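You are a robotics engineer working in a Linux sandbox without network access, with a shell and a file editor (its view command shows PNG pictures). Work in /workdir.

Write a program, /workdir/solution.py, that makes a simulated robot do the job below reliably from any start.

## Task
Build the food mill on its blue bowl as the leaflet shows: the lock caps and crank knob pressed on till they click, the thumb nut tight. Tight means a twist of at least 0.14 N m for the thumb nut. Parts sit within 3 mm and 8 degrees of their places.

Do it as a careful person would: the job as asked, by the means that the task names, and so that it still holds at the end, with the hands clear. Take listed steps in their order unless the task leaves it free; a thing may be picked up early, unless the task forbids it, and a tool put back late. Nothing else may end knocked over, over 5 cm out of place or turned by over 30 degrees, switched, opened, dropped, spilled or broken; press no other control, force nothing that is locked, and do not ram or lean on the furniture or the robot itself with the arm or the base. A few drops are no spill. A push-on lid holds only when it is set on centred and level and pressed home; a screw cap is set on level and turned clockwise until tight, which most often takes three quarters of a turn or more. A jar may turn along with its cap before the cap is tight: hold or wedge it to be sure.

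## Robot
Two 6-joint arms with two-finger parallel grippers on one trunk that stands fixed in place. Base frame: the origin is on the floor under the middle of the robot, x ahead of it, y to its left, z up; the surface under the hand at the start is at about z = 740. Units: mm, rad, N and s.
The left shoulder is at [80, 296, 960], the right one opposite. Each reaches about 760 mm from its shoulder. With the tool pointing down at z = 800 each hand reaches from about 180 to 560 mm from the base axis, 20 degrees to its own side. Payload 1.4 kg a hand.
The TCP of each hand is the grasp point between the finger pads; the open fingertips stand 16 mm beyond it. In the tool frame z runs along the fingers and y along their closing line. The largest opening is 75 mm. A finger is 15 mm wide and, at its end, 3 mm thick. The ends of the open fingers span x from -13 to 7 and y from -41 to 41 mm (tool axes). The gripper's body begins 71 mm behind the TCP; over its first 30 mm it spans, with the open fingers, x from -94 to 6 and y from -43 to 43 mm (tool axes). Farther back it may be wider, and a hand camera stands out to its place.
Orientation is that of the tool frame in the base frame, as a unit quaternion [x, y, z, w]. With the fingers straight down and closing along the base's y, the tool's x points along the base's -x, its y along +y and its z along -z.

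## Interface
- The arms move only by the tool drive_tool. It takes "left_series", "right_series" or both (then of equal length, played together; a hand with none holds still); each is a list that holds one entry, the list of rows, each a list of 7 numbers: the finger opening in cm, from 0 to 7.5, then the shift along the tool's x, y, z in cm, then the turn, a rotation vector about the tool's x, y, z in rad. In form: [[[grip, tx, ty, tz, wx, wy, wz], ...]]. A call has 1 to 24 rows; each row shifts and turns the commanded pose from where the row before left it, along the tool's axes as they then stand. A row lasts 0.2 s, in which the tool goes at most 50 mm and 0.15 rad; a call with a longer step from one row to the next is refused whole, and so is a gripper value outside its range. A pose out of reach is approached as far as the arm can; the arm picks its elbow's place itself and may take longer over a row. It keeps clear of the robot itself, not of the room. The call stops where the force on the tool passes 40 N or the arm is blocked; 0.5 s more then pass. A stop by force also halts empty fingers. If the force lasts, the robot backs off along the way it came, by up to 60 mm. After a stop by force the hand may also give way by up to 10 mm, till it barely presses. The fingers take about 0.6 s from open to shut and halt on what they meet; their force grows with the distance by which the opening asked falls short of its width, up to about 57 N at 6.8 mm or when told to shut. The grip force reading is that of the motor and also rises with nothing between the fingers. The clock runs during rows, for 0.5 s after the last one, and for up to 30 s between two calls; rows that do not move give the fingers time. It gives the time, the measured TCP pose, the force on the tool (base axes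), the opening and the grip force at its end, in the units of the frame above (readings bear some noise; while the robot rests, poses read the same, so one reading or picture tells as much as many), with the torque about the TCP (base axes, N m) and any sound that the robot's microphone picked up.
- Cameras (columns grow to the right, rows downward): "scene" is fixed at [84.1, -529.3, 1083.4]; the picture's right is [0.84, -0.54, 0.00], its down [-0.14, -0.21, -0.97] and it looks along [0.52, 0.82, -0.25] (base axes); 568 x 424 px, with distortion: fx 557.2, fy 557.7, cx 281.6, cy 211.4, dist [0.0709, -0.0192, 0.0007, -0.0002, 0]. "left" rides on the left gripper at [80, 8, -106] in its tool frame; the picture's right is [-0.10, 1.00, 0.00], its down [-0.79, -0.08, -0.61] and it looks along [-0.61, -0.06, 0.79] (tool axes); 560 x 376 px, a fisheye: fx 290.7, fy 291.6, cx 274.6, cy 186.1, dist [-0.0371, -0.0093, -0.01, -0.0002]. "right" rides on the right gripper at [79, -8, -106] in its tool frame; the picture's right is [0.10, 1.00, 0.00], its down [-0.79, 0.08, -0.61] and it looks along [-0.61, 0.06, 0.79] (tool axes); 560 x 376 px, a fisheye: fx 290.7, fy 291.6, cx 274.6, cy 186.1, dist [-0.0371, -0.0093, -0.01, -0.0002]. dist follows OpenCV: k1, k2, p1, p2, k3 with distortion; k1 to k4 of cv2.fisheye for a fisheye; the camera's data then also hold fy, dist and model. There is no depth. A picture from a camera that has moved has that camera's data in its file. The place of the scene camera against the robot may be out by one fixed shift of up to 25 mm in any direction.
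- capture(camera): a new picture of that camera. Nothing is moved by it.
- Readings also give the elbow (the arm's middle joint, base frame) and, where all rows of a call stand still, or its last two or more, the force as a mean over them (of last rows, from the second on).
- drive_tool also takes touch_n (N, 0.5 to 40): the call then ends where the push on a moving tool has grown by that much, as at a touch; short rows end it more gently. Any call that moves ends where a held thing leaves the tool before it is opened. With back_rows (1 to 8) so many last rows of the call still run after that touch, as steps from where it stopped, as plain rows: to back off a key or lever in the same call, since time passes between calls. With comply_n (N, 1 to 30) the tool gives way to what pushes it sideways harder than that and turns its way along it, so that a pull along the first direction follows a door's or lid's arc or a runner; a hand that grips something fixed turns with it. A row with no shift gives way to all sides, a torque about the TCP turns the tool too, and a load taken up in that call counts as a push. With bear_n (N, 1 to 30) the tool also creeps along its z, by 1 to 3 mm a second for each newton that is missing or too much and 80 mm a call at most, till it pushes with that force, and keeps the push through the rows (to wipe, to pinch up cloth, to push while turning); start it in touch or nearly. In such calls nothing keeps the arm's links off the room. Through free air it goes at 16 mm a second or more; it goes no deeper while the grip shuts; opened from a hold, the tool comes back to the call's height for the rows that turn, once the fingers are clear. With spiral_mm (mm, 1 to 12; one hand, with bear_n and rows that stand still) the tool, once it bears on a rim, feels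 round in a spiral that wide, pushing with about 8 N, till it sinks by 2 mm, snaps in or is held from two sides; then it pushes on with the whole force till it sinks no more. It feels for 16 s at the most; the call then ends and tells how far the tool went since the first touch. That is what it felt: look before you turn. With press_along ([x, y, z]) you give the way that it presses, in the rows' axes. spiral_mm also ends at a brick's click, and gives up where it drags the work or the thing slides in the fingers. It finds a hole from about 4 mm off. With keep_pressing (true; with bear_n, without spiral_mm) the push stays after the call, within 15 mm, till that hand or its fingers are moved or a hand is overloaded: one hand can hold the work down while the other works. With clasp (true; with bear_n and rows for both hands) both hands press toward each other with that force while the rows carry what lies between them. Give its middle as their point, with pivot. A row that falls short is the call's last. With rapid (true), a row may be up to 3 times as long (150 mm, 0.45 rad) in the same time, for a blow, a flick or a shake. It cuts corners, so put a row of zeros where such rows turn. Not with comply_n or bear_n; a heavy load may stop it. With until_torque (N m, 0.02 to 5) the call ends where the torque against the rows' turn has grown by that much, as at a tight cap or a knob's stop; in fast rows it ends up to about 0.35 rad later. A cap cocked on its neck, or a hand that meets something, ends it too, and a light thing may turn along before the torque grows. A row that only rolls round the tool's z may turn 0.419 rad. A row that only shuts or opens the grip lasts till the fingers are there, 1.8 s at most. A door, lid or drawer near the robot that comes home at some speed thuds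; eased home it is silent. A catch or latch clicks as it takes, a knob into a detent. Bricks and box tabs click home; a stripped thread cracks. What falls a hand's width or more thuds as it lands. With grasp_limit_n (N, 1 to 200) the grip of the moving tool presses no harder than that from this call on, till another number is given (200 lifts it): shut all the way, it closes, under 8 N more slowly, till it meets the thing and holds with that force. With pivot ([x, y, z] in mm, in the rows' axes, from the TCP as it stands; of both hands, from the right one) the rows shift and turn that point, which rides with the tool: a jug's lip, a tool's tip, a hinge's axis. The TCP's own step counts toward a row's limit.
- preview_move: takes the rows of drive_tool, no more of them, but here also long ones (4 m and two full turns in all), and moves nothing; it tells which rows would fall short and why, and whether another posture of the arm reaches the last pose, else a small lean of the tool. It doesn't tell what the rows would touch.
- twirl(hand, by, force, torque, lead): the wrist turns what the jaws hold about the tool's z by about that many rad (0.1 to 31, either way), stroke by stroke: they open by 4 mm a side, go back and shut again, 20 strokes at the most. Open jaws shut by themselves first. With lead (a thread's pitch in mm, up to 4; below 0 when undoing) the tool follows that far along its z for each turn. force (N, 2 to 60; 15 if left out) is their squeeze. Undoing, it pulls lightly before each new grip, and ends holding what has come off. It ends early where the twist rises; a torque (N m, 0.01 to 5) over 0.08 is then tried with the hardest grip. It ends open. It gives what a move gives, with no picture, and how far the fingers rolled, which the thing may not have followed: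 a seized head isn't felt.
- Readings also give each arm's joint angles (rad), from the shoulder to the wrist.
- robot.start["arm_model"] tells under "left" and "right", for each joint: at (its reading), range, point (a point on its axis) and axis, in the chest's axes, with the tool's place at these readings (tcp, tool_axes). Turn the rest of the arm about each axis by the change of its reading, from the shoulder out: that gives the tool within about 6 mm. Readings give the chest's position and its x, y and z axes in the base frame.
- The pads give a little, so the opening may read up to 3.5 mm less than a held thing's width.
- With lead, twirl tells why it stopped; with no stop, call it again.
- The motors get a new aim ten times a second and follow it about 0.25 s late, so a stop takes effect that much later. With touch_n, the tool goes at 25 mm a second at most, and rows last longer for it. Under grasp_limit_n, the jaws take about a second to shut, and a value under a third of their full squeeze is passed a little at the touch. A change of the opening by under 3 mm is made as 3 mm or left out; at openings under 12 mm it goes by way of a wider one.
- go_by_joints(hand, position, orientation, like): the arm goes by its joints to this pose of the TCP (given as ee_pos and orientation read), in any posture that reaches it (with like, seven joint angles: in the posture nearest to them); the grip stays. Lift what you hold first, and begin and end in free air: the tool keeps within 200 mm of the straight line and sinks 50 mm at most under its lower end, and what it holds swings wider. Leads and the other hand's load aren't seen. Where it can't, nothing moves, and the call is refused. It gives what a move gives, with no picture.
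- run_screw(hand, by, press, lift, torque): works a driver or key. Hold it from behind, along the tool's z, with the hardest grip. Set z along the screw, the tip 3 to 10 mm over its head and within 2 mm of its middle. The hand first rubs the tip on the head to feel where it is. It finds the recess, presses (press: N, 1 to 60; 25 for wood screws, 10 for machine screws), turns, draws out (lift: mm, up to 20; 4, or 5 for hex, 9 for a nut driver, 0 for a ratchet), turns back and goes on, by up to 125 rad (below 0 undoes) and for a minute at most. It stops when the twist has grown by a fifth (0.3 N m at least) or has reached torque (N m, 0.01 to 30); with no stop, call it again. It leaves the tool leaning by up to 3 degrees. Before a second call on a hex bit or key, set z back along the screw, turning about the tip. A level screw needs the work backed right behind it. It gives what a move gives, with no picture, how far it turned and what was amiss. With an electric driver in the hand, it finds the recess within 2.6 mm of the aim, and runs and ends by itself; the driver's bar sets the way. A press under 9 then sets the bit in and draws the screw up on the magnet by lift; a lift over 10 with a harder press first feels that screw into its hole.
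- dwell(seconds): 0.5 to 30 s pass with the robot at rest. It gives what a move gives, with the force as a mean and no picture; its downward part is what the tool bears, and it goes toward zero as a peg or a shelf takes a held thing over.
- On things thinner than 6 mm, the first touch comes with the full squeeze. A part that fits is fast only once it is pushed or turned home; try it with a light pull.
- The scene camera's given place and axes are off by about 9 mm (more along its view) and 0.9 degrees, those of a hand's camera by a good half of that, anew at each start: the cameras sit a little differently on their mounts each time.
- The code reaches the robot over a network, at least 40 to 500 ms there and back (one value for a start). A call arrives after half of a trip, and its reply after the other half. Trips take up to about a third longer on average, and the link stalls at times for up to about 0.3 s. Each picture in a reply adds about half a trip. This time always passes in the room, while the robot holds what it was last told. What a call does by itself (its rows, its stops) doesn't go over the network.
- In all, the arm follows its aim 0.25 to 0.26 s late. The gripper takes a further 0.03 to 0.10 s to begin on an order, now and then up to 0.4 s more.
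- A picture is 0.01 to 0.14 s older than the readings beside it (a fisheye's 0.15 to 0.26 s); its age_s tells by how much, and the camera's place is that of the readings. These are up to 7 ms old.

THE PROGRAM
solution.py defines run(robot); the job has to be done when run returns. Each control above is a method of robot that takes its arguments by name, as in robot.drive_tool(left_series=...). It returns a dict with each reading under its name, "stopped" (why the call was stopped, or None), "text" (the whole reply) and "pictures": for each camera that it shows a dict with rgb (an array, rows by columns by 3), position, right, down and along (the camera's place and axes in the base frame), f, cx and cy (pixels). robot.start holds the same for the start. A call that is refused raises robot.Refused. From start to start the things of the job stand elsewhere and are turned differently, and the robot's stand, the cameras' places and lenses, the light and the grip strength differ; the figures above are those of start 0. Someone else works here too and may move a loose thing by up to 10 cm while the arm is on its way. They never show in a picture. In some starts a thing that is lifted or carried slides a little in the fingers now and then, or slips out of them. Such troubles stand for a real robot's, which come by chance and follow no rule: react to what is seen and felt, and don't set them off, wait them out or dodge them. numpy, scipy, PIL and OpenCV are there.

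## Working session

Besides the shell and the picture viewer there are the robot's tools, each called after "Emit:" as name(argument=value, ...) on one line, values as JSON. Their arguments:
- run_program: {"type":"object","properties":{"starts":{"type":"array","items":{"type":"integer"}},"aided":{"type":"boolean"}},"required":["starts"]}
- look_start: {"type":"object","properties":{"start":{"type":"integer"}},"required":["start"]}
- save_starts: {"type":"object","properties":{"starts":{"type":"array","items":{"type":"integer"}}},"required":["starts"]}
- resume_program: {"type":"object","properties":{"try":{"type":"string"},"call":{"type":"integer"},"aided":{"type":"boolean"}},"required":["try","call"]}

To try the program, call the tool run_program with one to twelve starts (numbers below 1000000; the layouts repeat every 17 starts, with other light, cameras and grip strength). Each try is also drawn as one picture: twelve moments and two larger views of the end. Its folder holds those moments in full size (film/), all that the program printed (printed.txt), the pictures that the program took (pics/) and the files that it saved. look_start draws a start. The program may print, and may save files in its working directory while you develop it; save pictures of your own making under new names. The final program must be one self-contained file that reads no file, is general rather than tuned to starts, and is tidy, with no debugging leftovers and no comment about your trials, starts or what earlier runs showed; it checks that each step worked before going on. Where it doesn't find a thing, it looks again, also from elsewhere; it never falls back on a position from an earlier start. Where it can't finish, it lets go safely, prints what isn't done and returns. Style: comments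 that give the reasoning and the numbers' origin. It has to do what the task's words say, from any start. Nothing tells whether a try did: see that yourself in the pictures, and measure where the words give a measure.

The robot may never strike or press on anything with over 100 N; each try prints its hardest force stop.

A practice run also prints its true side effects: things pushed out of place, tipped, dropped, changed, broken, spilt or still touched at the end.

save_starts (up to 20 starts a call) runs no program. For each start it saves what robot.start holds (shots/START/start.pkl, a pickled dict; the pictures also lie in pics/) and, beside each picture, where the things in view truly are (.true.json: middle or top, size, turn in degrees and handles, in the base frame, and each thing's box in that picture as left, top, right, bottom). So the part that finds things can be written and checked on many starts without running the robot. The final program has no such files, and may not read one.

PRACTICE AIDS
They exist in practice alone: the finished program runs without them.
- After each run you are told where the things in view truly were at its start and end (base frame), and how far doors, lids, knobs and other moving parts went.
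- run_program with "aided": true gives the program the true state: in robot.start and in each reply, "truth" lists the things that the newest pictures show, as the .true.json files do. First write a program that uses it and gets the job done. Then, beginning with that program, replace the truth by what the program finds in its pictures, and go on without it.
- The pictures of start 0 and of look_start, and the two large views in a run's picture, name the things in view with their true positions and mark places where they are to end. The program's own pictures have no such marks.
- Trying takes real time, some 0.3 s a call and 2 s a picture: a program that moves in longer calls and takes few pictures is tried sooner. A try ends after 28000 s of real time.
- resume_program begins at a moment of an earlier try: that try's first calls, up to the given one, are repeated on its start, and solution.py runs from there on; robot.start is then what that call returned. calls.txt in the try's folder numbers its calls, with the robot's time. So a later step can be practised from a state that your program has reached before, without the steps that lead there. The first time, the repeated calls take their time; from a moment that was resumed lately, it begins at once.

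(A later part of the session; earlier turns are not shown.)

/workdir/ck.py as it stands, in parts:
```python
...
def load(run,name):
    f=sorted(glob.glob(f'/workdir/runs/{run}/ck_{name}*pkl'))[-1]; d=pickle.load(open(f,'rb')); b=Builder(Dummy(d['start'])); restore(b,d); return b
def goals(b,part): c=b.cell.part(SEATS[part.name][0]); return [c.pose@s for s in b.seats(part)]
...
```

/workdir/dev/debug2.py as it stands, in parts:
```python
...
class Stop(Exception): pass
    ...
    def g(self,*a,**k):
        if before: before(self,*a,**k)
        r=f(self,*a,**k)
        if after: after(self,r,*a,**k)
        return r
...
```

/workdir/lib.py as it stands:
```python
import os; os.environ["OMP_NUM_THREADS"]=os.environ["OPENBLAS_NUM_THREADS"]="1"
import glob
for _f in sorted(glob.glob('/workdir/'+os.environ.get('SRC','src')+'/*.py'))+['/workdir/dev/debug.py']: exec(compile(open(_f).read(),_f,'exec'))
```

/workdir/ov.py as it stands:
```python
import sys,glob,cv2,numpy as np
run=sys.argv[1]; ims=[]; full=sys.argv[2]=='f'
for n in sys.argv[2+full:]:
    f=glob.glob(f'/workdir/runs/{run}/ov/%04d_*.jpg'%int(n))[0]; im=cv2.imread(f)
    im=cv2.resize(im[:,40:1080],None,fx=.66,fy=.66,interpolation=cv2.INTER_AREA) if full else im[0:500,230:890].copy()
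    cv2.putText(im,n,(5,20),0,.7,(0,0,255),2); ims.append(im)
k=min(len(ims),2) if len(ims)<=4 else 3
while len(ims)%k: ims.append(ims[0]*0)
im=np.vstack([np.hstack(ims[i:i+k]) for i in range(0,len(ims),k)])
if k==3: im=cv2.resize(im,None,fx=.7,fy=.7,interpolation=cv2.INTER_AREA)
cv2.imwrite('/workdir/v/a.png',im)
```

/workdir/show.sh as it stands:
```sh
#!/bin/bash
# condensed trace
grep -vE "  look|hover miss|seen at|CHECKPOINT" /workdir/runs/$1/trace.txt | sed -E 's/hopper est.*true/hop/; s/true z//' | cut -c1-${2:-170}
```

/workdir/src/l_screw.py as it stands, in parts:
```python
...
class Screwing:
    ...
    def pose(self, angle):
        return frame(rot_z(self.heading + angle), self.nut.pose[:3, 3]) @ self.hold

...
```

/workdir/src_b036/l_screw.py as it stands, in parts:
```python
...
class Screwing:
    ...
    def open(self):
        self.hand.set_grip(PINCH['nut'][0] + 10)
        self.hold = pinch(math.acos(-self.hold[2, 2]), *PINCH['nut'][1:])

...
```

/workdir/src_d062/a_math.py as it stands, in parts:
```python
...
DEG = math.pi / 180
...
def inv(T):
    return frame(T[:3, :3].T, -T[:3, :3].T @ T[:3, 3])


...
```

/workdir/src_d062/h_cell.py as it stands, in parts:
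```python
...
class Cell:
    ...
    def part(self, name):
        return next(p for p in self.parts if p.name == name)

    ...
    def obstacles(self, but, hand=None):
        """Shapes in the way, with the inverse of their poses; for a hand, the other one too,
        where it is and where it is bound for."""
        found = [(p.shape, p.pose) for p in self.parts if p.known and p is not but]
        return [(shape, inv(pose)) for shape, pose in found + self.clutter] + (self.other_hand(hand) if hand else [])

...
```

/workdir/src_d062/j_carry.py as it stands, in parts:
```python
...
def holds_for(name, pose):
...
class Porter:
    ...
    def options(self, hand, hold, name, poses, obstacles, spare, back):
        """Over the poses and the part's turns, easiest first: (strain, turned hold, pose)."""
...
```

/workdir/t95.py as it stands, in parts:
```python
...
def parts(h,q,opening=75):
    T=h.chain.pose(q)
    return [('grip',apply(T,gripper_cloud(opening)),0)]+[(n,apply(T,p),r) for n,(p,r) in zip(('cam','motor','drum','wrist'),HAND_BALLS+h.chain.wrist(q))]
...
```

Emit:
run_program(starts=[178,179,180,181,182,183,184,185,186,187,188,189], aided=true)

```text
start 178: the program ran to its end; ended at 1752 s after 1501 calls; force stops 0; side effects: none; picture: runs/062_start178/film.png
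truly, at the start (base frame, mm): mill bowl middle [514.0, 116.0, 771.0], turned -92.0 degrees; mill hopper middle [561.0, 349.0, 786.0], turned -138.0 degrees; sieve disc middle [570.0, -169.0, 754.0], turned 142.0 degrees; mill rotor middle [564.0, -33.0, 790.0], turned -40.0 degrees; rotor spring middle [423.0, -223.0, 750.0], turned 115.0 degrees; spring collar middle [301.0, -192.0, 745.0], turned 59.0 degrees; mill bridge middle [399.0, -77.0, 745.0], turned 37.0 degrees; mill crank middle [345.0, 335.0, 753.0], turned -126.0 degrees; lock cap middle [474.0, 242.0, 748.0], turned -11.0 degrees; lock cap middle [305.0, 142.0, 748.0], turned -88.0 degrees; thumb nut middle [343.0, 16.0, 751.0], turned 59.0 degrees; crank knob middle [387.0, 216.0, 751.0], turned -70.0 degrees; green tin lid middle [321.0, -466.0, 746.0], turned -91.0 degrees; orange tin lid middle [322.0, -386.0, 746.0], turned -91.0 degrees; chili tin middle [406.0, -467.0, 764.0], turned -91.0 degrees; thyme tin middle [407.0, -387.0, 764.0], turned -91.0 degrees
truly, at the end (base frame, mm): mill bowl middle [515.0, 116.0, 771.0], turned -92.0 degrees; mill hopper middle [515.0, 115.0, 830.0], turned 160.0 degrees; sieve disc middle [514.0, 115.0, 801.0], turned -155.0 degrees; mill rotor middle [514.0, 116.0, 840.0], turned -36.0 degrees; rotor spring middle [514.0, 116.0, 834.0], turned 152.0 degrees; spring collar middle [514.0, 116.0, 849.0], turned 93.0 degrees; mill bridge middle [515.0, 115.0, 860.0], turned -21.0 degrees; mill crank middle [495.0, 131.0, 880.0], turned 144.0 degrees; lock cap middle [446.0, 140.0, 873.0], turned -61.0 degrees; lock cap middle [583.0, 89.0, 873.0], turned -77.0 degrees; thumb nut middle [537.0, 100.0, 802.0], turned -83.0 degrees; crank knob middle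 [387.0, 216.0, 751.0], turned -70.0 degrees; orange tin lid middle [322.0, -386.0, 746.0], turned -91.0 degrees; green tin lid middle [321.0, -466.0, 746.0], turned -91.0 degrees; thyme tin middle [407.0, -387.0, 764.0], turned -91.0 degrees; chili tin middle [406.0, -467.0, 764.0], turned -91.0 degrees
Setback: the disc is not where it was seen.
Setback: the left arm was stopped: stopped in row 7 (left hand): the held thing left the tool; the commanded pose is now the measured one.
Setback: the left arm was stopped: stopped in row 5 (left hand): the held thing left the tool; the commanded pose is now the measured one.
Setback: the fingers closed to 0.0 mm on the nut.
Setback: the nut is nowhere to be seen.
Setback: the nut is nowhere to be seen.
Not put on: nut, knob.

start 179: the program ran to its end; ended at 2095 s after 1513 calls; force stops 0; side effects: none; picture: runs/062_start179/film.png
truly, at the start (base frame, mm): mill bowl middle [490.0, 76.0, 771.0], turned -91.0 degrees; mill hopper middle [518.0, 280.0, 786.0], turned -79.0 degrees; sieve disc middle [587.0, -210.0, 754.0], turned 17.0 degrees; mill rotor middle [350.0, -18.0, 790.0], turned 109.0 degrees; rotor spring middle [518.0, -112.0, 750.0], turned 147.0 degrees; spring collar middle [265.0, 171.0, 745.0], turned 112.0 degrees; mill bridge middle [334.0, -214.0, 745.0], turned 8.0 degrees; mill crank middle [355.0, 346.0, 753.0], turned -139.0 degrees; lock cap middle [338.0, 244.0, 748.0], turned 1.0 degrees; lock cap middle [394.0, -130.0, 748.0], turned -56.0 degrees; thumb nut middle [239.0, -22.0, 751.0], turned 36.0 degrees; crank knob middle [296.0, 93.0, 751.0], turned -89.0 degrees; annatto tin middle [373.0, -343.0, 764.0], turned -91.0 degrees; red tin lid middle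 [288.0, -341.0, 746.0], turned -91.0 degrees; thyme tin middle [372.0, -423.0, 764.0], turned -91.0 degrees; orange tin lid middle [287.0, -421.0, 746.0], turned -91.0 degrees
truly, at the end (base frame, mm): mill bowl middle [489.0, 76.0, 771.0], turned -92.0 degrees; mill hopper middle [490.0, 75.0, 830.0], turned -55.0 degrees; sieve disc middle [491.0, 74.0, 801.0], turned 17.0 degrees; mill rotor middle [491.0, 74.0, 840.0], turned 107.0 degrees; mill bridge middle [490.0, 74.0, 860.0], turned -55.0 degrees; mill crank middle [484.0, 97.0, 881.0], turned 106.0 degrees; lock cap middle [531.0, 15.0, 873.0], turned -23.0 degrees; lock cap middle [448.0, 135.0, 873.0], turned -19.0 degrees; thumb nut middle [491.0, 74.0, 890.0], turned 48.0 degrees; crank knob middle [477.0, 120.0, 890.0], turned 153.0 degrees; thyme tin middle [372.0, -423.0, 764.0], turned -91.0 degrees; orange tin lid middle [287.0, -421.0, 746.0], turned -91.0 degrees; annatto tin middle [373.0, -343.0, 764.0], turned -91.0 degrees; red tin lid middle [288.0, -341.0, 746.0], turned -91.0 degrees; chili tin middle [371.0, -503.0, 764.0], turned -91.0 degrees; green tin lid middle [286.0, -501.0, 746.0], turned -91.0 degrees
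The food mill is built.

start 180: the program ran to its end; ended at 1388 s after 1614 calls; force stops 0; side effects: none; picture: runs/062_start180/film.png
truly, at the start (base frame, mm): mill bowl middle [464.0, 70.0, 771.0], turned -103.0 degrees; mill hopper middle [518.0, 302.0, 786.0], turned -120.0 degrees; sieve disc middle [607.0, -200.0, 754.0], turned -70.0 degrees; mill rotor middle [528.0, -111.0, 790.0], turned -60.0 degrees; rotor spring middle [421.0, -125.0, 750.0], turned -20.0 degrees; spring collar middle [285.0, 304.0, 745.0], turned 160.0 degrees; mill bridge middle [356.0, -190.0, 745.0], turned -28.0 degrees; mill crank middle [343.0, 289.0, 753.0], turned -139.0 degrees; lock cap middle [302.0, 202.0, 748.0], turned 140.0 degrees; lock cap middle [308.0, 29.0, 748.0], turned 40.0 degrees; thumb nut middle [267.0, 1.0, 751.0], turned -179.0 degrees; crank knob middle [358.0, 225.0, 751.0], turned 55.0 degrees; annatto tin middle [373.0, -343.0, 764.0], turned -91.0 degrees; red tin lid middle [288.0, -341.0, 746.0], turned -91.0 degrees; thyme tin middle [372.0, -423.0, 764.0], turned -91.0 degrees; orange tin lid middle [287.0, -421.0, 746.0], turned -91.0 degrees
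truly, at the end (base frame, mm): mill bowl middle [394.0, 47.0, 771.0], turned -102.0 degrees; mill hopper middle [393.0, 47.0, 830.0], turned 148.0 degrees; mill bridge middle [393.0, 47.0, 860.0], turned -32.0 degrees; mill crank middle [343.0, 289.0, 753.0], turned -139.0 degrees; lock cap middle [308.0, 29.0, 748.0], turned 40.0 degrees; thumb nut middle [267.0, 1.0, 751.0], turned -179.0 degrees; crank knob middle [358.0, 225.0, 751.0], turned 55.0 degrees; thyme tin middle [372.0, -423.0, 764.0], turned -91.0 degrees; orange tin lid middle [287.0, -421.0, 746.0], turned -91.0 degrees; annatto tin middle [373.0, -343.0, 764.0], turned -91.0 degrees; red tin lid middle [288.0, -341.0, 746.0], turned -91.0 degrees; chili tin middle [371.0, -503.0, 764.0], turned -91.0 degrees; green tin lid middle [286.0, -501.0, 746.0], turned -91.0 degrees; spice deck middle [512.0, -410.0, 755.0], turned -76.0 degrees; carousel foot middle [479.0, -614.0, 816.0], turned -91.0 degrees; spacer tube middle [282.0, -721.0, 765.0], turned -91.0 degrees
Setback: there is no way to hold the cap.
Setback: there is no way to hold the cap.
Setback: there is no way to hold the cap.
Setback: there is no way to hold the cap.
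Not put on: cap, crank, nut, knob.

start 181: the program ran to its end; ended at 1611 s after 1427 calls; force stops 0; side effects: none; picture: runs/062_start181/film.png
truly, at the start (base frame, mm): mill bowl middle [538.0, 150.0, 771.0], turned -89.0 degrees; mill hopper middle [586.0, 352.0, 786.0], turned -72.0 degrees; sieve disc middle [640.0, -144.0, 754.0], turned -39.0 degrees; mill rotor middle [603.0, 0.0, 790.0], turned -54.0 degrees; rotor spring middle [453.0, 257.0, 750.0], turned -30.0 degrees; spring collar middle [327.0, 281.0, 745.0], turned -25.0 degrees; mill bridge middle [474.0, -70.0, 745.0], turned 26.0 degrees; mill crank middle [415.0, 304.0, 753.0], turned 59.0 degrees; lock cap middle [389.0, 241.0, 748.0], turned -160.0 degrees; lock cap middle [322.0, 121.0, 748.0], turned -25.0 degrees; thumb nut middle [397.0, 115.0, 751.0], turned 94.0 degrees; crank knob middle [337.0, 66.0, 751.0], turned -65.0 degrees; red tin lid middle [359.0, -271.0, 746.0], turned -91.0 degrees; annatto tin middle [444.0, -272.0, 764.0], turned -91.0 degrees; orange tin lid middle [358.0, -351.0, 746.0], turned -91.0 degrees; thyme tin middle [443.0, -352.0, 764.0], turned -91.0 degrees
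truly, at the end (base frame, mm): mill bowl middle [538.0, 150.0, 771.0], turned -90.0 degrees; mill hopper middle [537.0, 150.0, 830.0], turned -36.0 degrees; sieve disc middle [538.0, 150.0, 801.0], turned 8.0 degrees; mill rotor middle [538.0, 150.0, 840.0], turned 157.0 degrees; mill bridge middle [537.0, 150.0, 860.0], turned -36.0 degrees; mill crank middle [518.0, 136.0, 881.0], turned -145.0 degrees; lock cap middle [478.0, 193.0, 873.0], turned -167.0 degrees; lock cap middle [596.0, 107.0, 873.0], turned -13.0 degrees; thumb nut middle [538.0, 150.0, 890.0], turned -38.0 degrees; crank knob middle [498.0, 122.0, 890.0], turned 179.0 degrees; green tin lid middle [356.0, -431.0, 746.0], turned -91.0 degrees; orange tin lid middle [358.0, -351.0, 746.0], turned -91.0 degrees; chili tin middle [441.0, -432.0, 764.0], turned -91.0 degrees; thyme tin middle [443.0, -352.0, 764.0], turned -91.0 degrees; red tin lid middle [359.0, -271.0, 746.0], turned -91.0 degrees; annatto tin middle [444.0, -272.0, 764.0], turned -91.0 degrees
The food mill is built.

start 182: the program ran to its end; ended at 1420 s after 1410 calls; force stops 0; side effects: none; picture: runs/062_start182/film.png
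truly, at the start (base frame, mm): mill bowl middle [560.0, 146.0, 771.0], turned -91.0 degrees; mill hopper middle [549.0, 383.0, 786.0], turned -131.0 degrees; sieve disc middle [657.0, -167.0, 754.0], turned -37.0 degrees; mill rotor middle [376.0, 51.0, 790.0], turned 71.0 degrees; rotor spring middle [465.0, 242.0, 750.0], turned 162.0 degrees; spring collar middle [435.0, 287.0, 745.0], turned -84.0 degrees; mill bridge middle [513.0, -104.0, 745.0], turned -141.0 degrees; mill crank middle [346.0, 402.0, 753.0], turned -108.0 degrees; lock cap middle [412.0, 214.0, 748.0], turned -113.0 degrees; lock cap middle [588.0, 1.0, 748.0], turned -108.0 degrees; thumb nut middle [522.0, 18.0, 751.0], turned 35.0 degrees; crank knob middle [346.0, 324.0, 751.0], turned -122.0 degrees; red tin lid middle [359.0, -271.0, 746.0], turned -91.0 degrees; annatto tin middle [444.0, -272.0, 764.0], turned -91.0 degrees; orange tin lid middle [358.0, -351.0, 746.0], turned -91.0 degrees; thyme tin middle [443.0, -352.0, 764.0], turned -91.0 degrees
truly, at the end (base frame, mm): mill bowl middle [561.0, 146.0, 771.0], turned -92.0 degrees; mill hopper middle [560.0, 146.0, 830.0], turned 163.0 degrees; sieve disc middle [559.0, 146.0, 801.0], turned 0.0 degrees; mill rotor middle [560.0, 146.0, 840.0], turned 54.0 degrees; rotor spring middle [560.0, 146.0, 834.0], turned 79.0 degrees; spring collar middle [559.0, 146.0, 849.0], turned -153.0 degrees; mill bridge middle [559.0, 146.0, 860.0], turned -17.0 degrees; mill crank middle [549.0, 167.0, 881.0], turned 114.0 degrees; lock cap middle [630.0, 124.0, 873.0], turned -113.0 degrees; lock cap middle [490.0, 167.0, 873.0], turned -94.0 degrees; thumb nut middle [560.0, 146.0, 890.0], turned 11.0 degrees; crank knob middle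 [539.0, 190.0, 890.0], turned 170.0 degrees; green tin lid middle [356.0, -431.0, 746.0], turned -91.0 degrees; orange tin lid middle [358.0, -351.0, 746.0], turned -91.0 degrees; chili tin middle [441.0, -432.0, 764.0], turned -91.0 degrees; thyme tin middle [443.0, -352.0, 764.0], turned -91.0 degrees
The food mill is built.

start 183: the program ran to its end; ended at 1449 s after 1302 calls; force stops 0; side effects: none; picture: runs/062_start183/film.png
truly, at the start (base frame, mm): mill bowl middle [552.0, 141.0, 771.0], turned -104.0 degrees; mill hopper middle [590.0, 355.0, 786.0], turned -76.0 degrees; sieve disc middle [639.0, -139.0, 754.0], turned 37.0 degrees; mill rotor middle [593.0, -14.0, 790.0], turned -54.0 degrees; rotor spring middle [351.0, -168.0, 750.0], turned 94.0 degrees; spring collar middle [332.0, 415.0, 745.0], turned 42.0 degrees; mill bridge middle [478.0, -90.0, 745.0], turned -169.0 degrees; mill crank middle [403.0, 421.0, 753.0], turned 160.0 degrees; lock cap middle [366.0, 293.0, 748.0], turned 57.0 degrees; lock cap middle [386.0, 73.0, 748.0], turned 105.0 degrees; thumb nut middle [404.0, 211.0, 751.0], turned 48.0 degrees; crank knob middle [349.0, 107.0, 751.0], turned 68.0 degrees; red tin lid middle [359.0, -271.0, 746.0], turned -91.0 degrees; annatto tin middle [444.0, -272.0, 764.0], turned -91.0 degrees; orange tin lid middle [358.0, -351.0, 746.0], turned -91.0 degrees; thyme tin middle [443.0, -352.0, 764.0], turned -91.0 degrees
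truly, at the end (base frame, mm): mill bowl middle [554.0, 141.0, 771.0], turned -104.0 degrees; mill hopper middle [555.0, 140.0, 830.0], turned -32.0 degrees; sieve disc middle [555.0, 139.0, 801.0], turned 79.0 degrees; mill rotor middle [555.0, 140.0, 840.0], turned -73.0 degrees; mill bridge middle [555.0, 140.0, 860.0], turned 148.0 degrees; mill crank middle [549.0, 163.0, 881.0], turned 104.0 degrees; lock cap middle [617.0, 101.0, 873.0], turned 37.0 degrees; lock cap middle [493.0, 178.0, 873.0], turned 119.0 degrees; thumb nut middle [555.0, 140.0, 890.0], turned 24.0 degrees; crank knob middle [544.0, 187.0, 890.0], turned 165.0 degrees; green tin lid middle [356.0, -431.0, 746.0], turned -91.0 degrees; orange tin lid middle [358.0, -351.0, 746.0], turned -91.0 degrees; chili tin middle [441.0, -432.0, 764.0], turned -91.0 degrees; thyme tin middle [443.0, -352.0, 764.0], turned -91.0 degrees; red tin lid middle [359.0, -271.0, 746.0], turned -91.0 degrees; annatto tin middle [444.0, -272.0, 764.0], turned -91.0 degrees
The food mill is built.

start 184: the program ran to its end; ended at 1871 s after 1492 calls; force stops 0; side effects: none; picture: runs/062_start184/film.png
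truly, at the start (base frame, mm): mill bowl middle [514.0, 123.0, 771.0], turned -111.0 degrees; mill hopper middle [554.0, 319.0, 786.0], turned -75.0 degrees; sieve disc middle [642.0, -178.0, 754.0], turned 57.0 degrees; mill rotor middle [539.0, -51.0, 790.0], turned -51.0 degrees; rotor spring middle [385.0, 60.0, 750.0], turned -27.0 degrees; spring collar middle [295.0, 62.0, 745.0], turned -55.0 degrees; mill bridge middle [415.0, -156.0, 745.0], turned 93.0 degrees; mill crank middle [350.0, 153.0, 753.0], turned -4.0 degrees; lock cap middle [433.0, -44.0, 748.0], turned 73.0 degrees; lock cap middle [463.0, -251.0, 748.0], turned -43.0 degrees; thumb nut middle [440.0, 237.0, 751.0], turned -65.0 degrees; crank knob middle [299.0, 276.0, 751.0], turned 119.0 degrees; annatto tin middle [409.0, -307.0, 764.0], turned -91.0 degrees; red tin lid middle [324.0, -306.0, 746.0], turned -91.0 degrees; thyme tin middle [407.0, -387.0, 764.0], turned -91.0 degrees; orange tin lid middle [322.0, -386.0, 746.0], turned -91.0 degrees
truly, at the end (base frame, mm): mill bowl middle [515.0, 121.0, 771.0], turned -111.0 degrees; mill hopper middle [514.0, 122.0, 830.0], turned -36.0 degrees; sieve disc middle [515.0, 121.0, 801.0], turned 100.0 degrees; mill rotor middle [515.0, 121.0, 840.0], turned -147.0 degrees; rotor spring middle [515.0, 121.0, 834.0], turned -118.0 degrees; spring collar middle [515.0, 121.0, 849.0], turned -142.0 degrees; mill bridge middle [515.0, 122.0, 860.0], turned 144.0 degrees; mill crank middle [496.0, 107.0, 881.0], turned -143.0 degrees; lock cap middle [455.0, 165.0, 873.0], turned 96.0 degrees; lock cap middle [573.0, 79.0, 873.0], turned 25.0 degrees; thumb nut middle [515.0, 121.0, 890.0], turned 156.0 degrees; crank knob middle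 [477.0, 92.0, 890.0], turned 167.0 degrees; orange tin lid middle [322.0, -386.0, 746.0], turned -91.0 degrees; green tin lid middle [321.0, -466.0, 746.0], turned -91.0 degrees; thyme tin middle [407.0, -387.0, 764.0], turned -91.0 degrees; chili tin middle [406.0, -467.0, 764.0], turned -91.0 degrees
The food mill is built.

start 185: the program ran to its end; ended at 1836 s after 1453 calls; force stops 0; side effects: none; picture: runs/062_start185/film.png
truly, at the start (base frame, mm): mill bowl middle [481.0, 92.0, 771.0], turned -96.0 degrees; mill hopper middle [573.0, 342.0, 786.0], turned 44.0 degrees; sieve disc middle [317.0, -215.0, 754.0], turned 116.0 degrees; mill rotor middle [550.0, -85.0, 790.0], turned -43.0 degrees; rotor spring middle [387.0, -29.0, 750.0], turned 116.0 degrees; spring collar middle [296.0, 334.0, 745.0], turned -30.0 degrees; mill bridge middle [485.0, -134.0, 745.0], turned -35.0 degrees; mill crank middle [399.0, 300.0, 753.0], turned 122.0 degrees; lock cap middle [290.0, 17.0, 748.0], turned 168.0 degrees; lock cap middle [283.0, 124.0, 748.0], turned 7.0 degrees; thumb nut middle [244.0, -102.0, 751.0], turned 38.0 degrees; crank knob middle [331.0, -71.0, 751.0], turned -13.0 degrees; annatto tin middle [373.0, -343.0, 764.0], turned -91.0 degrees; red tin lid middle [288.0, -341.0, 746.0], turned -91.0 degrees; thyme tin middle [372.0, -423.0, 764.0], turned -91.0 degrees; orange tin lid middle [287.0, -421.0, 746.0], turned -91.0 degrees
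truly, at the end (base frame, mm): mill bowl middle [479.0, 93.0, 771.0], turned -97.0 degrees; mill hopper middle [479.0, 92.0, 830.0], turned -14.0 degrees; sieve disc middle [478.0, 92.0, 801.0], turned 155.0 degrees; mill rotor middle [478.0, 91.0, 840.0], turned -95.0 degrees; rotor spring middle [478.0, 91.0, 834.0], turned 82.0 degrees; spring collar middle [478.0, 91.0, 849.0], turned -158.0 degrees; mill bridge middle [479.0, 92.0, 860.0], turned -14.0 degrees; mill crank middle [479.0, 115.0, 881.0], turned 86.0 degrees; lock cap middle [408.0, 109.0, 873.0], turned -163.0 degrees; lock cap middle [550.0, 75.0, 873.0], turned 26.0 degrees; thumb nut middle [478.0, 91.0, 890.0], turned 43.0 degrees; crank knob middle [481.0, 139.0, 890.0], turned 173.0 degrees; thyme tin middle [372.0, -423.0, 764.0], turned -91.0 degrees; orange tin lid middle [287.0, -421.0, 746.0], turned -91.0 degrees; annatto tin middle [373.0, -343.0, 764.0], turned -91.0 degrees; red tin lid middle [288.0, -341.0, 746.0], turned -91.0 degrees
The food mill is built.

start 186: the program ran to its end; ended at 1389 s after 1259 calls; force stops 0; side effects: none; picture: runs/062_start186/film.png
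truly, at the start (base frame, mm): mill bowl middle [515.0, 191.0, 771.0], turned -112.0 degrees; mill hopper middle [461.0, 423.0, 786.0], turned -58.0 degrees; sieve disc middle [449.0, -2.0, 754.0], turned 161.0 degrees; mill rotor middle [584.0, 15.0, 790.0], turned -47.0 degrees; rotor spring middle [340.0, 28.0, 750.0], turned -4.0 degrees; spring collar middle [348.0, 214.0, 745.0], turned -105.0 degrees; mill bridge middle [329.0, -112.0, 745.0], turned -147.0 degrees; mill crank middle [371.0, 128.0, 753.0], turned 162.0 degrees; lock cap middle [360.0, 64.0, 748.0], turned -82.0 degrees; lock cap middle [311.0, -3.0, 748.0], turned -27.0 degrees; thumb nut middle [561.0, -130.0, 751.0], turned 154.0 degrees; crank knob middle [325.0, 279.0, 751.0], turned 156.0 degrees; green tin lid middle [321.0, -395.0, 746.0], turned -91.0 degrees; chili tin middle [406.0, -397.0, 764.0], turned -91.0 degrees; orange tin lid middle [322.0, -315.0, 746.0], turned -91.0 degrees; spacer tube middle [318.0, -615.0, 765.0], turned -91.0 degrees
truly, at the end (base frame, mm): mill bowl middle [515.0, 191.0, 771.0], turned -113.0 degrees; mill hopper middle [514.0, 192.0, 830.0], turned -36.0 degrees; sieve disc middle [515.0, 193.0, 801.0], turned -178.0 degrees; mill rotor middle [515.0, 193.0, 840.0], turned -74.0 degrees; mill bridge middle [514.0, 193.0, 860.0], turned 144.0 degrees; mill crank middle [508.0, 215.0, 881.0], turned 107.0 degrees; lock cap middle [455.0, 235.0, 873.0], turned -56.0 degrees; lock cap middle [573.0, 149.0, 873.0], turned -1.0 degrees; thumb nut middle [515.0, 193.0, 890.0], turned 164.0 degrees; crank knob middle [501.0, 239.0, 890.0], turned 164.0 degrees; green tin lid middle [321.0, -395.0, 746.0], turned -91.0 degrees; chili tin middle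 [406.0, -397.0, 764.0], turned -91.0 degrees; orange tin lid middle [322.0, -315.0, 746.0], turned -91.0 degrees; thyme tin middle [407.0, -317.0, 764.0], turned -91.0 degrees; red tin lid middle [324.0, -235.0, 746.0], turned -91.0 degrees; annatto tin middle [409.0, -237.0, 764.0], turned -91.0 degrees
The food mill is built.

start 187: the program ran to its end; ended at 1926 s after 1477 calls; force stops 0; side effects: none; picture: runs/062_start187/film.png
truly, at the start (base frame, mm): mill bowl middle [525.0, 252.0, 771.0], turned -91.0 degrees; mill hopper middle [553.0, 457.0, 786.0], turned -79.0 degrees; sieve disc middle [614.0, -77.0, 754.0], turned -123.0 degrees; mill rotor middle [570.0, 109.0, 790.0], turned -51.0 degrees; rotor spring middle [348.0, 418.0, 750.0], turned 7.0 degrees; spring collar middle [342.0, 238.0, 745.0], turned -31.0 degrees; mill bridge middle [449.0, -15.0, 745.0], turned 49.0 degrees; mill crank middle [382.0, 536.0, 753.0], turned 162.0 degrees; lock cap middle [413.0, 93.0, 748.0], turned 126.0 degrees; lock cap middle [384.0, 294.0, 748.0], turned 119.0 degrees; thumb nut middle [409.0, 190.0, 751.0], turned 179.0 degrees; crank knob middle [300.0, 105.0, 751.0], turned -149.0 degrees; red tin lid middle [324.0, -165.0, 746.0], turned -91.0 degrees; annatto tin middle [409.0, -166.0, 764.0], turned -91.0 degrees; orange tin lid middle [322.0, -245.0, 746.0], turned -91.0 degrees; thyme tin middle [407.0, -246.0, 764.0], turned -91.0 degrees
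truly, at the end (base frame, mm): mill bowl middle [525.0, 253.0, 771.0], turned -92.0 degrees; mill hopper middle [525.0, 253.0, 830.0], turned -166.0 degrees; sieve disc middle [525.0, 254.0, 801.0], turned -52.0 degrees; mill rotor middle [525.0, 254.0, 840.0], turned -69.0 degrees; rotor spring middle [525.0, 255.0, 834.0], turned -63.0 degrees; spring collar middle [525.0, 254.0, 849.0], turned -57.0 degrees; mill bridge middle [525.0, 254.0, 860.0], turned 14.0 degrees; mill crank middle [516.0, 276.0, 881.0], turned 112.0 degrees; lock cap middle [454.0, 236.0, 873.0], turned 154.0 degrees; lock cap middle [596.0, 271.0, 873.0], turned 105.0 degrees; thumb nut middle [525.0, 254.0, 890.0], turned 131.0 degrees; crank knob middle [506.0, 298.0, 890.0], turned -172.0 degrees; green tin lid middle [321.0, -325.0, 746.0], turned -91.0 degrees; chili tin middle [406.0, -326.0, 764.0], turned -91.0 degrees; spacer tube middle [318.0, -545.0, 765.0], turned -91.0 degrees; basil tin middle [403.0, -546.0, 766.0], turned -91.0 degrees
Setback: the hopper is not where it was seen.
The food mill is built.

start 188: the program ran to its end; ended at 2193 s after 1519 calls; force stops 0; side effects: none; picture: runs/062_start188/film.png
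truly, at the start (base frame, mm): mill bowl middle [517.0, 151.0, 771.0], turned -95.0 degrees; mill hopper middle [565.0, 402.0, 786.0], turned 151.0 degrees; sieve disc middle [661.0, -114.0, 754.0], turned 120.0 degrees; mill rotor middle [565.0, -28.0, 790.0], turned -34.0 degrees; rotor spring middle [371.0, 309.0, 750.0], turned 60.0 degrees; spring collar middle [420.0, 287.0, 745.0], turned -24.0 degrees; mill bridge middle [427.0, -141.0, 745.0], turned 49.0 degrees; mill crank middle [360.0, 448.0, 753.0], turned -118.0 degrees; lock cap middle [476.0, 21.0, 748.0], turned 60.0 degrees; lock cap middle [336.0, 255.0, 748.0], turned 20.0 degrees; thumb nut middle [386.0, -106.0, 751.0], turned -135.0 degrees; crank knob middle [358.0, 53.0, 751.0], turned 75.0 degrees; green tin lid middle [356.0, -431.0, 746.0], turned -91.0 degrees; orange tin lid middle [358.0, -351.0, 746.0], turned -91.0 degrees; chili tin middle [441.0, -432.0, 764.0], turned -91.0 degrees; thyme tin middle [443.0, -352.0, 764.0], turned -91.0 degrees
truly, at the end (base frame, mm): mill bowl middle [518.0, 149.0, 771.0], turned -96.0 degrees; mill hopper middle [519.0, 149.0, 830.0], turned 146.0 degrees; sieve disc middle [520.0, 150.0, 801.0], turned 174.0 degrees; mill rotor middle [520.0, 150.0, 840.0], turned 38.0 degrees; rotor spring middle [520.0, 149.0, 834.0], turned 101.0 degrees; mill bridge middle [519.0, 149.0, 860.0], turned -34.0 degrees; mill crank middle [501.0, 136.0, 881.0], turned -146.0 degrees; lock cap middle [458.0, 190.0, 873.0], turned 82.0 degrees; lock cap middle [579.0, 108.0, 873.0], turned 7.0 degrees; thumb nut middle [520.0, 150.0, 890.0], turned -30.0 degrees; crank knob middle [480.0, 123.0, 890.0], turned 147.0 degrees; green tin lid middle [356.0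, -431.0, 746.0], turned -91.0 degrees; orange tin lid middle [358.0, -351.0, 746.0], turned -91.0 degrees; chili tin middle [441.0, -432.0, 764.0], turned -91.0 degrees; thyme tin middle [443.0, -352.0, 764.0], turned -91.0 degrees; red tin lid middle [359.0, -271.0, 746.0], turned -91.0 degrees
The food mill is built.

start 189: the program ran to its end; ended at 1525 s after 1560 calls; force stops 0; side effects: none; picture: runs/062_start189/film.png
truly, at the start (base frame, mm): mill bowl middle [560.0, 146.0, 771.0], turned -91.0 degrees; mill hopper middle [589.0, 351.0, 786.0], turned -79.0 degrees; sieve disc middle [653.0, -117.0, 754.0], turned -83.0 degrees; mill rotor middle [598.0, 11.0, 790.0], turned -51.0 degrees; rotor spring middle [368.0, 372.0, 750.0], turned -2.0 degrees; spring collar middle [459.0, 418.0, 745.0], turned -98.0 degrees; mill bridge middle [492.0, -75.0, 745.0], turned -120.0 degrees; mill crank middle [473.0, 244.0, 753.0], turned 38.0 degrees; lock cap middle [326.0, -90.0, 748.0], turned -162.0 degrees; lock cap middle [584.0, -71.0, 748.0], turned -166.0 degrees; thumb nut middle [526.0, -172.0, 751.0], turned -27.0 degrees; crank knob middle [404.0, 297.0, 751.0], turned 10.0 degrees; red tin lid middle [359.0, -271.0, 746.0], turned -91.0 degrees; annatto tin middle [444.0, -272.0, 764.0], turned -91.0 degrees; orange tin lid middle [358.0, -351.0, 746.0], turned -91.0 degrees; thyme tin middle [443.0, -352.0, 764.0], turned -91.0 degrees
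truly, at the end (base frame, mm): mill bowl middle [565.0, 147.0, 771.0], turned -94.0 degrees; mill hopper middle [566.0, 148.0, 830.0], turned 176.0 degrees; sieve disc middle [567.0, 149.0, 801.0], turned -31.0 degrees; mill rotor middle [567.0, 148.0, 840.0], turned 158.0 degrees; rotor spring middle [567.0, 148.0, 834.0], turned 174.0 degrees; spring collar middle [567.0, 149.0, 849.0], turned 76.0 degrees; mill bridge middle [567.0, 148.0, 860.0], turned 176.0 degrees; mill crank middle [548.0, 134.0, 881.0], turned -144.0 degrees; lock cap middle [493.0, 153.0, 873.0], turned -118.0 degrees; lock cap middle [639.0, 143.0, 873.0], turned -155.0 degrees; thumb nut middle [567.0, 148.0, 890.0], turned -143.0 degrees; crank knob middle [528.0, 120.0, 890.0], turned 158.0 degrees; green tin lid middle [356.0, -431.0, 746.0], turned -91.0 degrees; orange tin lid middle [358.0, -351.0, 746.0], turned -91.0 degrees; chili tin middle [441.0, -432.0, 764.0], turned -91.0 degrees; thyme tin middle [443.0, -352.0, 764.0], turned -91.0 degrees
The food mill is built.
```

```bash
cd /workdir; sed -n '/== nut/,$p' runs/062_start178/trace.txt | sed -E 's/hopper est.*true/hop/' | cut -c1-190 | head -64; echo; ./show.sh 062_start180 150 | head -60
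```

```text
[800] == nut
[800] CHECKPOINT 10_800 call 1040 cpu 67 peak 258 MB clock [1196.6]
[804]   look l bow:0.79 hop:0.91 bri:0.82 nut:0.89
[804]  pick left pitch 22 nut est [342.   14.2 751. ] y1 t0.1 z740.2 true [343  16 751] y59 t0 z740
[809]   look l bow:0.70 hop:0.85 bri:0.90 nut:0.89
[811]   look l bow:0.61 hop:0.91 nut:0.89
[817]   look l bow:0.60 hop:0.80 bri:0.78 nut:0.68
[817]  picked left open 25.5 slid [-1.3  1.3  2.1  3.6  2.2 -0.1]
[818]   !! ['stopped in row 5 (left hand): the held thing left the tool; the commanded pose is now the measured one']
[818] SETBACK the left arm was stopped: stopped in row 5 (left hand): the held thing left the tool; the commanded pose is now the measured one
[818] WITHDRAW left nut False
[822] WITHDRAW right None False
[826] == nut
[826] CHECKPOINT 10_826 call 1081 cpu 69 peak 258 MB clock [1242.6]
[830]   look l bow:0.66 hop:0.77 bri:0.76
[833]   look l bow:0.88 hop:0.79 bri:0.73
[833]  mill hop [515 115 830] y159 t0 z784
[835]   look l bow:0.73! hop:0.74 bri:0.87
[837]   look l bow:0.83! hop:0.80 bri:0.79
[840]   look l bow:0.75! hop:0.84 bri:0.75
[840]  crank askew 0.4 (true 0) crank 145/145 rotor 145/-35 sd 0.3 nut-rot 92
[840] SEARCH nut
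[850]  find True nut est [351.5  -0.7 750.8] y0 t0.0 z740.0 true [353   1 751] y57 t0 z740
[853]   look l bow:0.68 hop:0.84 bri:0.79
[855]   look l 
[855]  pick left pitch 22 nut est [351.1  -2.1 750.8] y-0 t0.0 z740.0 true [353   1 751] y57 t0 z740
[860]   look l bow:0.75 hop:0.88 nut:0.85
[863]   look l bow:0.72 nut:0.89
[870]   look l bow:0.68 hop:0.85 nut:0.86
[870]  picked left open 25.2 slid [-2.3  2.2  0.3 -0.5 -0.5 -0. ]
[873]   look l bow:0.00! hop:0.79 bri:0.71 rot:0.80 nut:0.84
[876]   look r bow:0.00! hop:0.84 bri:0.84 rot:0.60! nut:0.77
[879]   look l bow:0.00! hop:0.82 bri:0.87 rot:0.84 nut:0.87
[881]   look r bow:0.00! hop:0.84 bri:0.84 rot:0.82! nut:0.75
[881]   seen at [  1.6   0.7 112.9] tilt 0.8 play -0.14
[888]   hover miss [-0.4  0.1 -0.2] F [ 1.56 -0.63 -0.53]
[890]   look l bow:0.00! hop:0.83 bri:0.82 rot:0.81 nut:0.85
[892]   look r bow:0.00! hop:0.86 bri:0.89 rot:0.86! nut:0.73
[892]   seen at [ -0.3   0.9 102.1] tilt 0.7 play -0.10
[899]   hover miss [-0.7  0.5 -0.7] F [-1.82  0.76 -1.62]
[901]   look l bow:0.00! hop:0.82 bri:0.87 rot:0.77 nut:0.85
[903]   look r bow:0.00! hop:0.88 bri:0.87 rot:0.95! nut:0.71
[903]   seen at [ -0.    1.4 102.4] tilt 0.6 play -0.20
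[906]  lower nut -> 2.6 at [ 0.5 -0.2  0.9] F [-1.95  0.85  4.14]
[907]   !! ['the left tool went since the first touch: [-3.9, 2.2, -2.2]']
[907]  feel nut -> 0.7 at [-2.8  2.3 -0.8] F [-1.45  0.64  6.09]
[914]   hover miss [ 0.7 -0.3  2.3] F [-3.97  1.24 -1.27]
[915] CHECKPOINT screw call 1208 cpu 81 peak 260 MB clock [1403.1]
[915]   widest -60
[920]   stroke 6 [0.03] F [-3.7, 0.1, 6.7]
[922]   widest -60
[922]   widest 60
[925]   look l bow:0.00! hop:0.81 bri:0.82 nut:0.19!
[925]   nut over rotor 98.7 true z [781.0, 823.0] nut-rot -47 rot -36 crank 144 (0) bowl -92 hop [515 115 830] y160 t0 z784
[930] SETBACK the fingers closed to 0.0 mm on the nut
[930] WITHDRAW left None False
[934] WITHDRAW right None False
[938] == nut
[938] CHECKPOINT 10_938 call 1234 cpu 82 peak 260 MB clock [1439.8]
[942]   look l bow:0.82 hop:0.74 bri:0.76
[945]   look l bow:0.77 hop:0.76 bri:0.72
[945]  mill hop [515 115 830] y160 t0 z784
[947]   look l bow:0.83 hop:0.77 bri:0.74
[950]   look l bow:0.00! hop:0.80 bri:0.72

[21] survey front 230 wall 422 missing []
[21] == hopper
[24] SEARCH bowl
[34]  find True bowl est [392.1  46.7 771. ] y1 t0.1 z740.0 true [394  48 771] y-102 t0 z740
[34]  mill bowl est [392.1  46.7 771. ] y1 t0.1 z740.0 true [394  48 771] y-102 t0 z740
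[37]  pick left pitch 30 hop [518 302 786] y-120 t0 z740
[50]  picked left open 3.2 slid [ 0.5  0.2  0.3 -0.5  0.4  0.9]
[75]  lower hopper -> 1.6 at [-0.6 -1.  -1.8] F [-0.52  2.7   9.86]
[80]  left hop [393  47 830] y148 t0 z784
[80] == disc
[84]  pick right pitch 40 disc est [ 606.8 -201.1  754. ] y1 t0.4 z739.7 true [ 607 -200  754] y-70 t0 z740
[97]  picked right open 10.5 slid [-0.1  0.1  2.2 -0.2  0.3  0. ]
[97]  tight way right 0.61
[108]  lower disc -> 1.1 at [ 4.   2.9 -1.4] F [-1.24 -1.3   8.21]
[111]  tight way right 0.78
[115]  pick left pitch 22 disc est [543.7  81.8 754.2] y50 t0.0 z740.0 true [546  82 754] y-19 t0 z740
[129]  picked left open 10.8 slid [ 0.1 -0.2  0.2  0.5  0.8  0.1]
[176]  lower disc -> 2.6 at [-0.6  0.2  0.2] F [-2.5   2.14  7.71]
[182]  left disc est [389.2  44.8 801.4] y43 t0.9 z787.2 true [392  48 801] y-20 t0 z787 | hop [393  47 830] y148 t0 z784
[182] == rotor
[187]  pick left pitch 45 rotor est [ 525.6 -113.1  789.6] y120 t0.2 z740.1 true [ 528 -111  790] y-60 t0 z740
[204]  picked left open 10.0 slid [-0.5 -0.1  2.7  0.1 -0.  -1.3]
[251]  lower rotor -> 1.4 at [ 1.6 -0.8 -0. ] F [-1.62  0.41  3.59]
[257]  left rotor est [389.8  44.8 840.4] y103 t0.1 z790.9 true [393  47 840] y-77 t0 z790 | hop [393  47 830] y148 t0 z784
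[257] == spring
[262]  pick left pitch 22 spring est [ 418.3 -127.4  749.9] y2 t0.0 z740.0 true [ 421 -125  750] y-20 t0 z740
[276]   SURPRISE l bridge
[276]  picked left open 14.6 slid [-0.2 -0.1  2.7  2.3  2.7 -0. ]
[308]  lower spring -> 25.1 at [-0.1  0.4 23.8] F [-0.92  0.12  3.79]
[309]   !! ['the left tool went since the first touch: [0.4, -0.4, -23.8]', 'stopped in row 2 (left hand): it sank and bears again, or is held from tw
[309]  feel spring -> 1.1 at [ 0.2 -0.2 -0.4] F [-1.37  0.55  4.79]
[315]  left spring est [390.5  44.3 833.1] y12 t0.5 z823.2 true [394  46 834] y-9 t0 z824 | hop [393  47 830] y148 t0 z784
[315] == collar
[318]  pick left pitch 22 collar est [281.6 302.5 745. ] y3 t0.1 z740.0 true [285 304 745] y160 t0 z740
[331]  picked left open 20.5 slid [-0.1  0.  -0.6  0.1  0.3  0. ]
[379]  lower collar -> 0.6 at [-0.6  0.1 -1.2] F [ 0.34 -0.16  6.32]
[385]  left collar est [391.1  43.7 849.6] y-92 t0.3 z844.6 true [393  46 849] y63 t0 z844 | hop [393  47 830] y148 t0 z784
[385] == bridge
[391]  mill hop [393  47 830] y148 t0 z784
[395]  pick left pitch 28 bridge est [ 353.9 -192.7  745.4] y152 t0.1 z740.3 true [ 356 -190  745] y-28 t0 z740
[407]  picked left open 20.8 slid [-0.8  0.5 -0.2  1.5  0.2 -0.6]
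[443]  lower bridge -> 1.0 at [-0.6 -0.1 -1. ] F [-1.43  1.38  4.96]
[448]  left bridge est [390.1  45.  860.5] y148 t0.2 z855.5 true [393  47 860] y-32 t0 z855 | hop [393  47 830] y148 t0 z784
[448] == cap
[452]  pick left pitch 22 cap est [298.6 200.  748.4] y0 t0.0 z740.2 true [302 202 748] y140 t0 z740
[464]  picked left open 15.9 slid [ 0.4 -0.5 -0.6 -0.1  0.6 -0.1]
[466]  tight way right 0.66
[497]  lower cap -> 0.9 at [-0.1  0.1 -0.9] F [-0.07  0.08  6.75]
[498]   !! ['heard: snap']
[499]  pressed True [[0.41, 0.3, 1.47], [-0.07, 0.08, 6.75], [0.2, -0.7, 7.31], [1.08, -1.86, 3.8]]
[505]  left cap est [452.7   5.7 873.3] y-2 t0.1 z865.1 true [455   9 873] y138 t0 z865 | hop [393  47 830] y148 t0 z784
[505] == cap
[509] SETBACK there is no way to hold the cap
[509] WITHDRAW left None False
[513] WITHDRAW right None False
[517] == cap
[523]  mill hop [393  47 830] y148 t0 z784
[523] SEARCH cap
[534]  find False cap est [305.7  26.1 748.3] y-1 t0.0 z740.1 true [308  29 748] y40 t0 z740
[558]  find True cap est [306.6  26.1 748.2] y0 t0.0 z740.0 true [308  29 748] y40 t0 z740
```

```bash
cd /workdir && python - <<'E'
import pickle,numpy as np
L=pickle.load(open('/workdir/runs/062_start178/log.pkl','rb'))['log']
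for i in range(898,926):
    n,k,r=L[i]
    if n=='capture': print(i,k['camera'],[(x['name'],x['centre'],x['tilt'],x['foot_top_z']) for x in r.get('truth',[]) if x['name'] in('thumb nut','mill rotor')])
    else: print('     ',i,r['left_ee_pos'],r.get('left_mean force',r['left_wrist_force']),r['left_opening'],r.get('heard'),r.get('stopped'))
E
python ov.py 062_start178 879 881 901 903
cat > t117.py <<'E'
from ck import *
b=load('062_start180','8_517'); c=b.cell; cap=c.parts[8]; P=b.porter
print(cap.middle,c.part('bowl').middle, [g[:3,3] for g in goals(b,cap)], c.right.pose[:3,3])
for h in c.hands:
  others=c.obstacles(cap,h)
  for hold in holds_for('cap',cap.pose):
    t=P.options(h,hold,'cap',[cap.pose],others+[(cap.shape,inv(cap.pose))],20,45); g=P.options(h,hold,'cap',goals(b,cap),others,8,35)
    print(h.side,'%.0f'%(math.acos(-hold.tool[2,2])/DEG),[round(x[0],1) for x in t][:4],[round(x[0],1) for x in g][:4])
E
timeout 250 python t117.py
```

```text
      898 [514.0, 112.1, 920.6] [-1.82, 0.76, -1.62] 25.2 None None
899 left [('mill rotor', [516.0, 115.0, 840.0], 0, [790.0, 889.0]), ('thumb nut', [516.0, 116.0, 904.0], 1, [892.0, 915.0])]
900 left [('mill rotor', [516.0, 115.0, 840.0], 0, [790.0, 889.0]), ('thumb nut', [516.0, 116.0, 904.0], 1, [892.0, 915.0])]
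901 right [('mill rotor', [516.0, 115.0, 840.0], 0, [790.0, 889.0]), ('thumb nut', [516.0, 116.0, 904.0], 1, [892.0, 915.0])]
902 right [('mill rotor', [516.0, 115.0, 840.0], 0, [790.0, 889.0]), ('thumb nut', [516.0, 116.0, 904.0], 1, [892.0, 915.0])]
      903 [514.8, 112.1, 920.5] [1.08, -0.36, 0.41] 25.2 None None
      904 [515.8, 111.6, 917.0] [-0.16, -0.12, 0.9] 25.2 None None
      905 [515.7, 112.8, 914.9] [-1.95, 0.85, 4.14] 25.2 None None
      906 [512.2, 116.3, 913.4] [-1.45, 0.64, 6.09] 25.2 None None
      907 [515.3, 114.6, 912.7] [-3.5, 0.96, -1.64] 25.2 None None
      908 [513.6, 113.4, 913.5] [-3.83, 1.6, -3.6] 25.2 None None
      909 [513.8, 112.9, 913.8] [-3.74, 1.51, -3.91] 25.2 None None
      910 [513.2, 111.9, 914.8] [-2.9, 1.07, -2.57] 25.2 None None
      911 [513.4, 113.6, 913.5] [3.52, -1.26, 2.41] 25.2 None None
      912 [514.7, 114.5, 914.9] [-2.86, 0.82, -1.36] 25.2 None None
      913 [516.7, 113.9, 917.3] [-3.97, 1.24, -1.27] 25.2 None None
      914 [517.0, 113.9, 917.3] [-2.7, 0.4, -0.6] 25.2 None None
      915 [516.5, 114.3, 915.2] [0.54, -0.4, 9.76] 25.2 None None
      916 [514.0, 115.9, 914.6] [-3.7, 0.1, 6.7] 25.2 None None
      917 [513.5, 114.3, 916.0] [-2.66, 0.71, 1.23] 25.2 None None
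      918 [511.9, 114.7, 915.8] [-2.59, 0.43, 0.52] 36.2 None None
      919 [511.9, 114.7, 915.7] [-1.88, 0.47, 0.49] 36.2 None None
      920 [509.5, 114.0, 910.6] [4.39, -1.14, 0.33] 36.2 None None
      921 [515.9, 113.4, 921.7] [-3.08, 1.53, -0.55] 36.2 None None
      922 [514.8, 109.5, 918.3] [-3.8, 2.13, -0.79] 36.2 None None
923 left [('mill rotor', [514.0, 116.0, 840.0], 0, [790.0, 889.0]), ('thumb nut', [537.0, 100.0, 802.0], 73, [781.0, 823.0])]
924 left [('mill rotor', [514.0, 116.0, 840.0], 0, [790.0, 889.0]), ('thumb nut', [537.0, 100.0, 802.0], 73, [781.0, 823.0])]
      925 [512.4, 109.4, 915.5] [1.38, -0.29, 0.6] 36.2 None None
[305.63  26.21 748.29] [391.29  45.3  771.1 ] [array([328.72,  83.46, 865.6 ])] [ 310.46 -405.95 1009.1 ]
left 22 [] [np.float64(3.6), np.float64(3.7), np.float64(4.0), np.float64(4.0)]
left 28 [] [np.float64(3.7), np.float64(3.7), np.float64(4.1), np.float64(4.1)]
left 14 [] [np.float64(3.6), np.float64(3.6), np.float64(3.9), np.float64(4.0)]
left 34 [] [np.float64(3.7), np.float64(3.7), np.float64(4.1), np.float64(4.2)]
left 40 [] [np.float64(3.7), np.float64(3.7), np.float64(4.2), np.float64(4.2)]
left 45 [np.float64(5.0), np.float64(5.2), np.float64(6.4)] [np.float64(3.7), np.float64(3.7), np.float64(4.2), np.float64(4.3)]
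left 50 [np.float64(5.6), np.float64(6.1), np.float64(6.4), np.float64(6.6)] [np.float64(3.7), np.float64(3.8), np.float64(4.3), np.float64(4.3)]
left 0 [] [np.float64(3.6), np.float64(3.6), np.float64(3.8), np.float64(3.8)]
right 22 [] [np.float64(13.3), np.float64(13.6), np.float64(13.8), np.float64(13.9)]
right 28 [] [np.float64(13.1), np.float64(13.4), np.float64(13.7), np.float64(13.7)]
right 14 [] [np.float64(13.6), np.float64(13.8), np.float64(14.0), np.float64(14.1)]
right 34 [] [np.float64(13.0), np.float64(13.2), np.float64(13.6), np.float64(13.6)]
right 40 [] [np.float64(12.8), np.float64(13.1), np.float64(13.4), np.float64(13.4)]
right 45 [np.float64(3.4), np.float64(4.4), np.float64(6.6)] [np.float64(12.7), np.float64(12.9), np.float64(13.3), np.float64(13.4)]
right 50 [np.float64(4.8), np.float64(5.3), np.float64(5.8), np.float64(6.3)] [np.float64(12.6), np.float64(12.8), np.float64(13.3), np.float64(13.3)]
right 0 [] [np.float64(49.7)]
```

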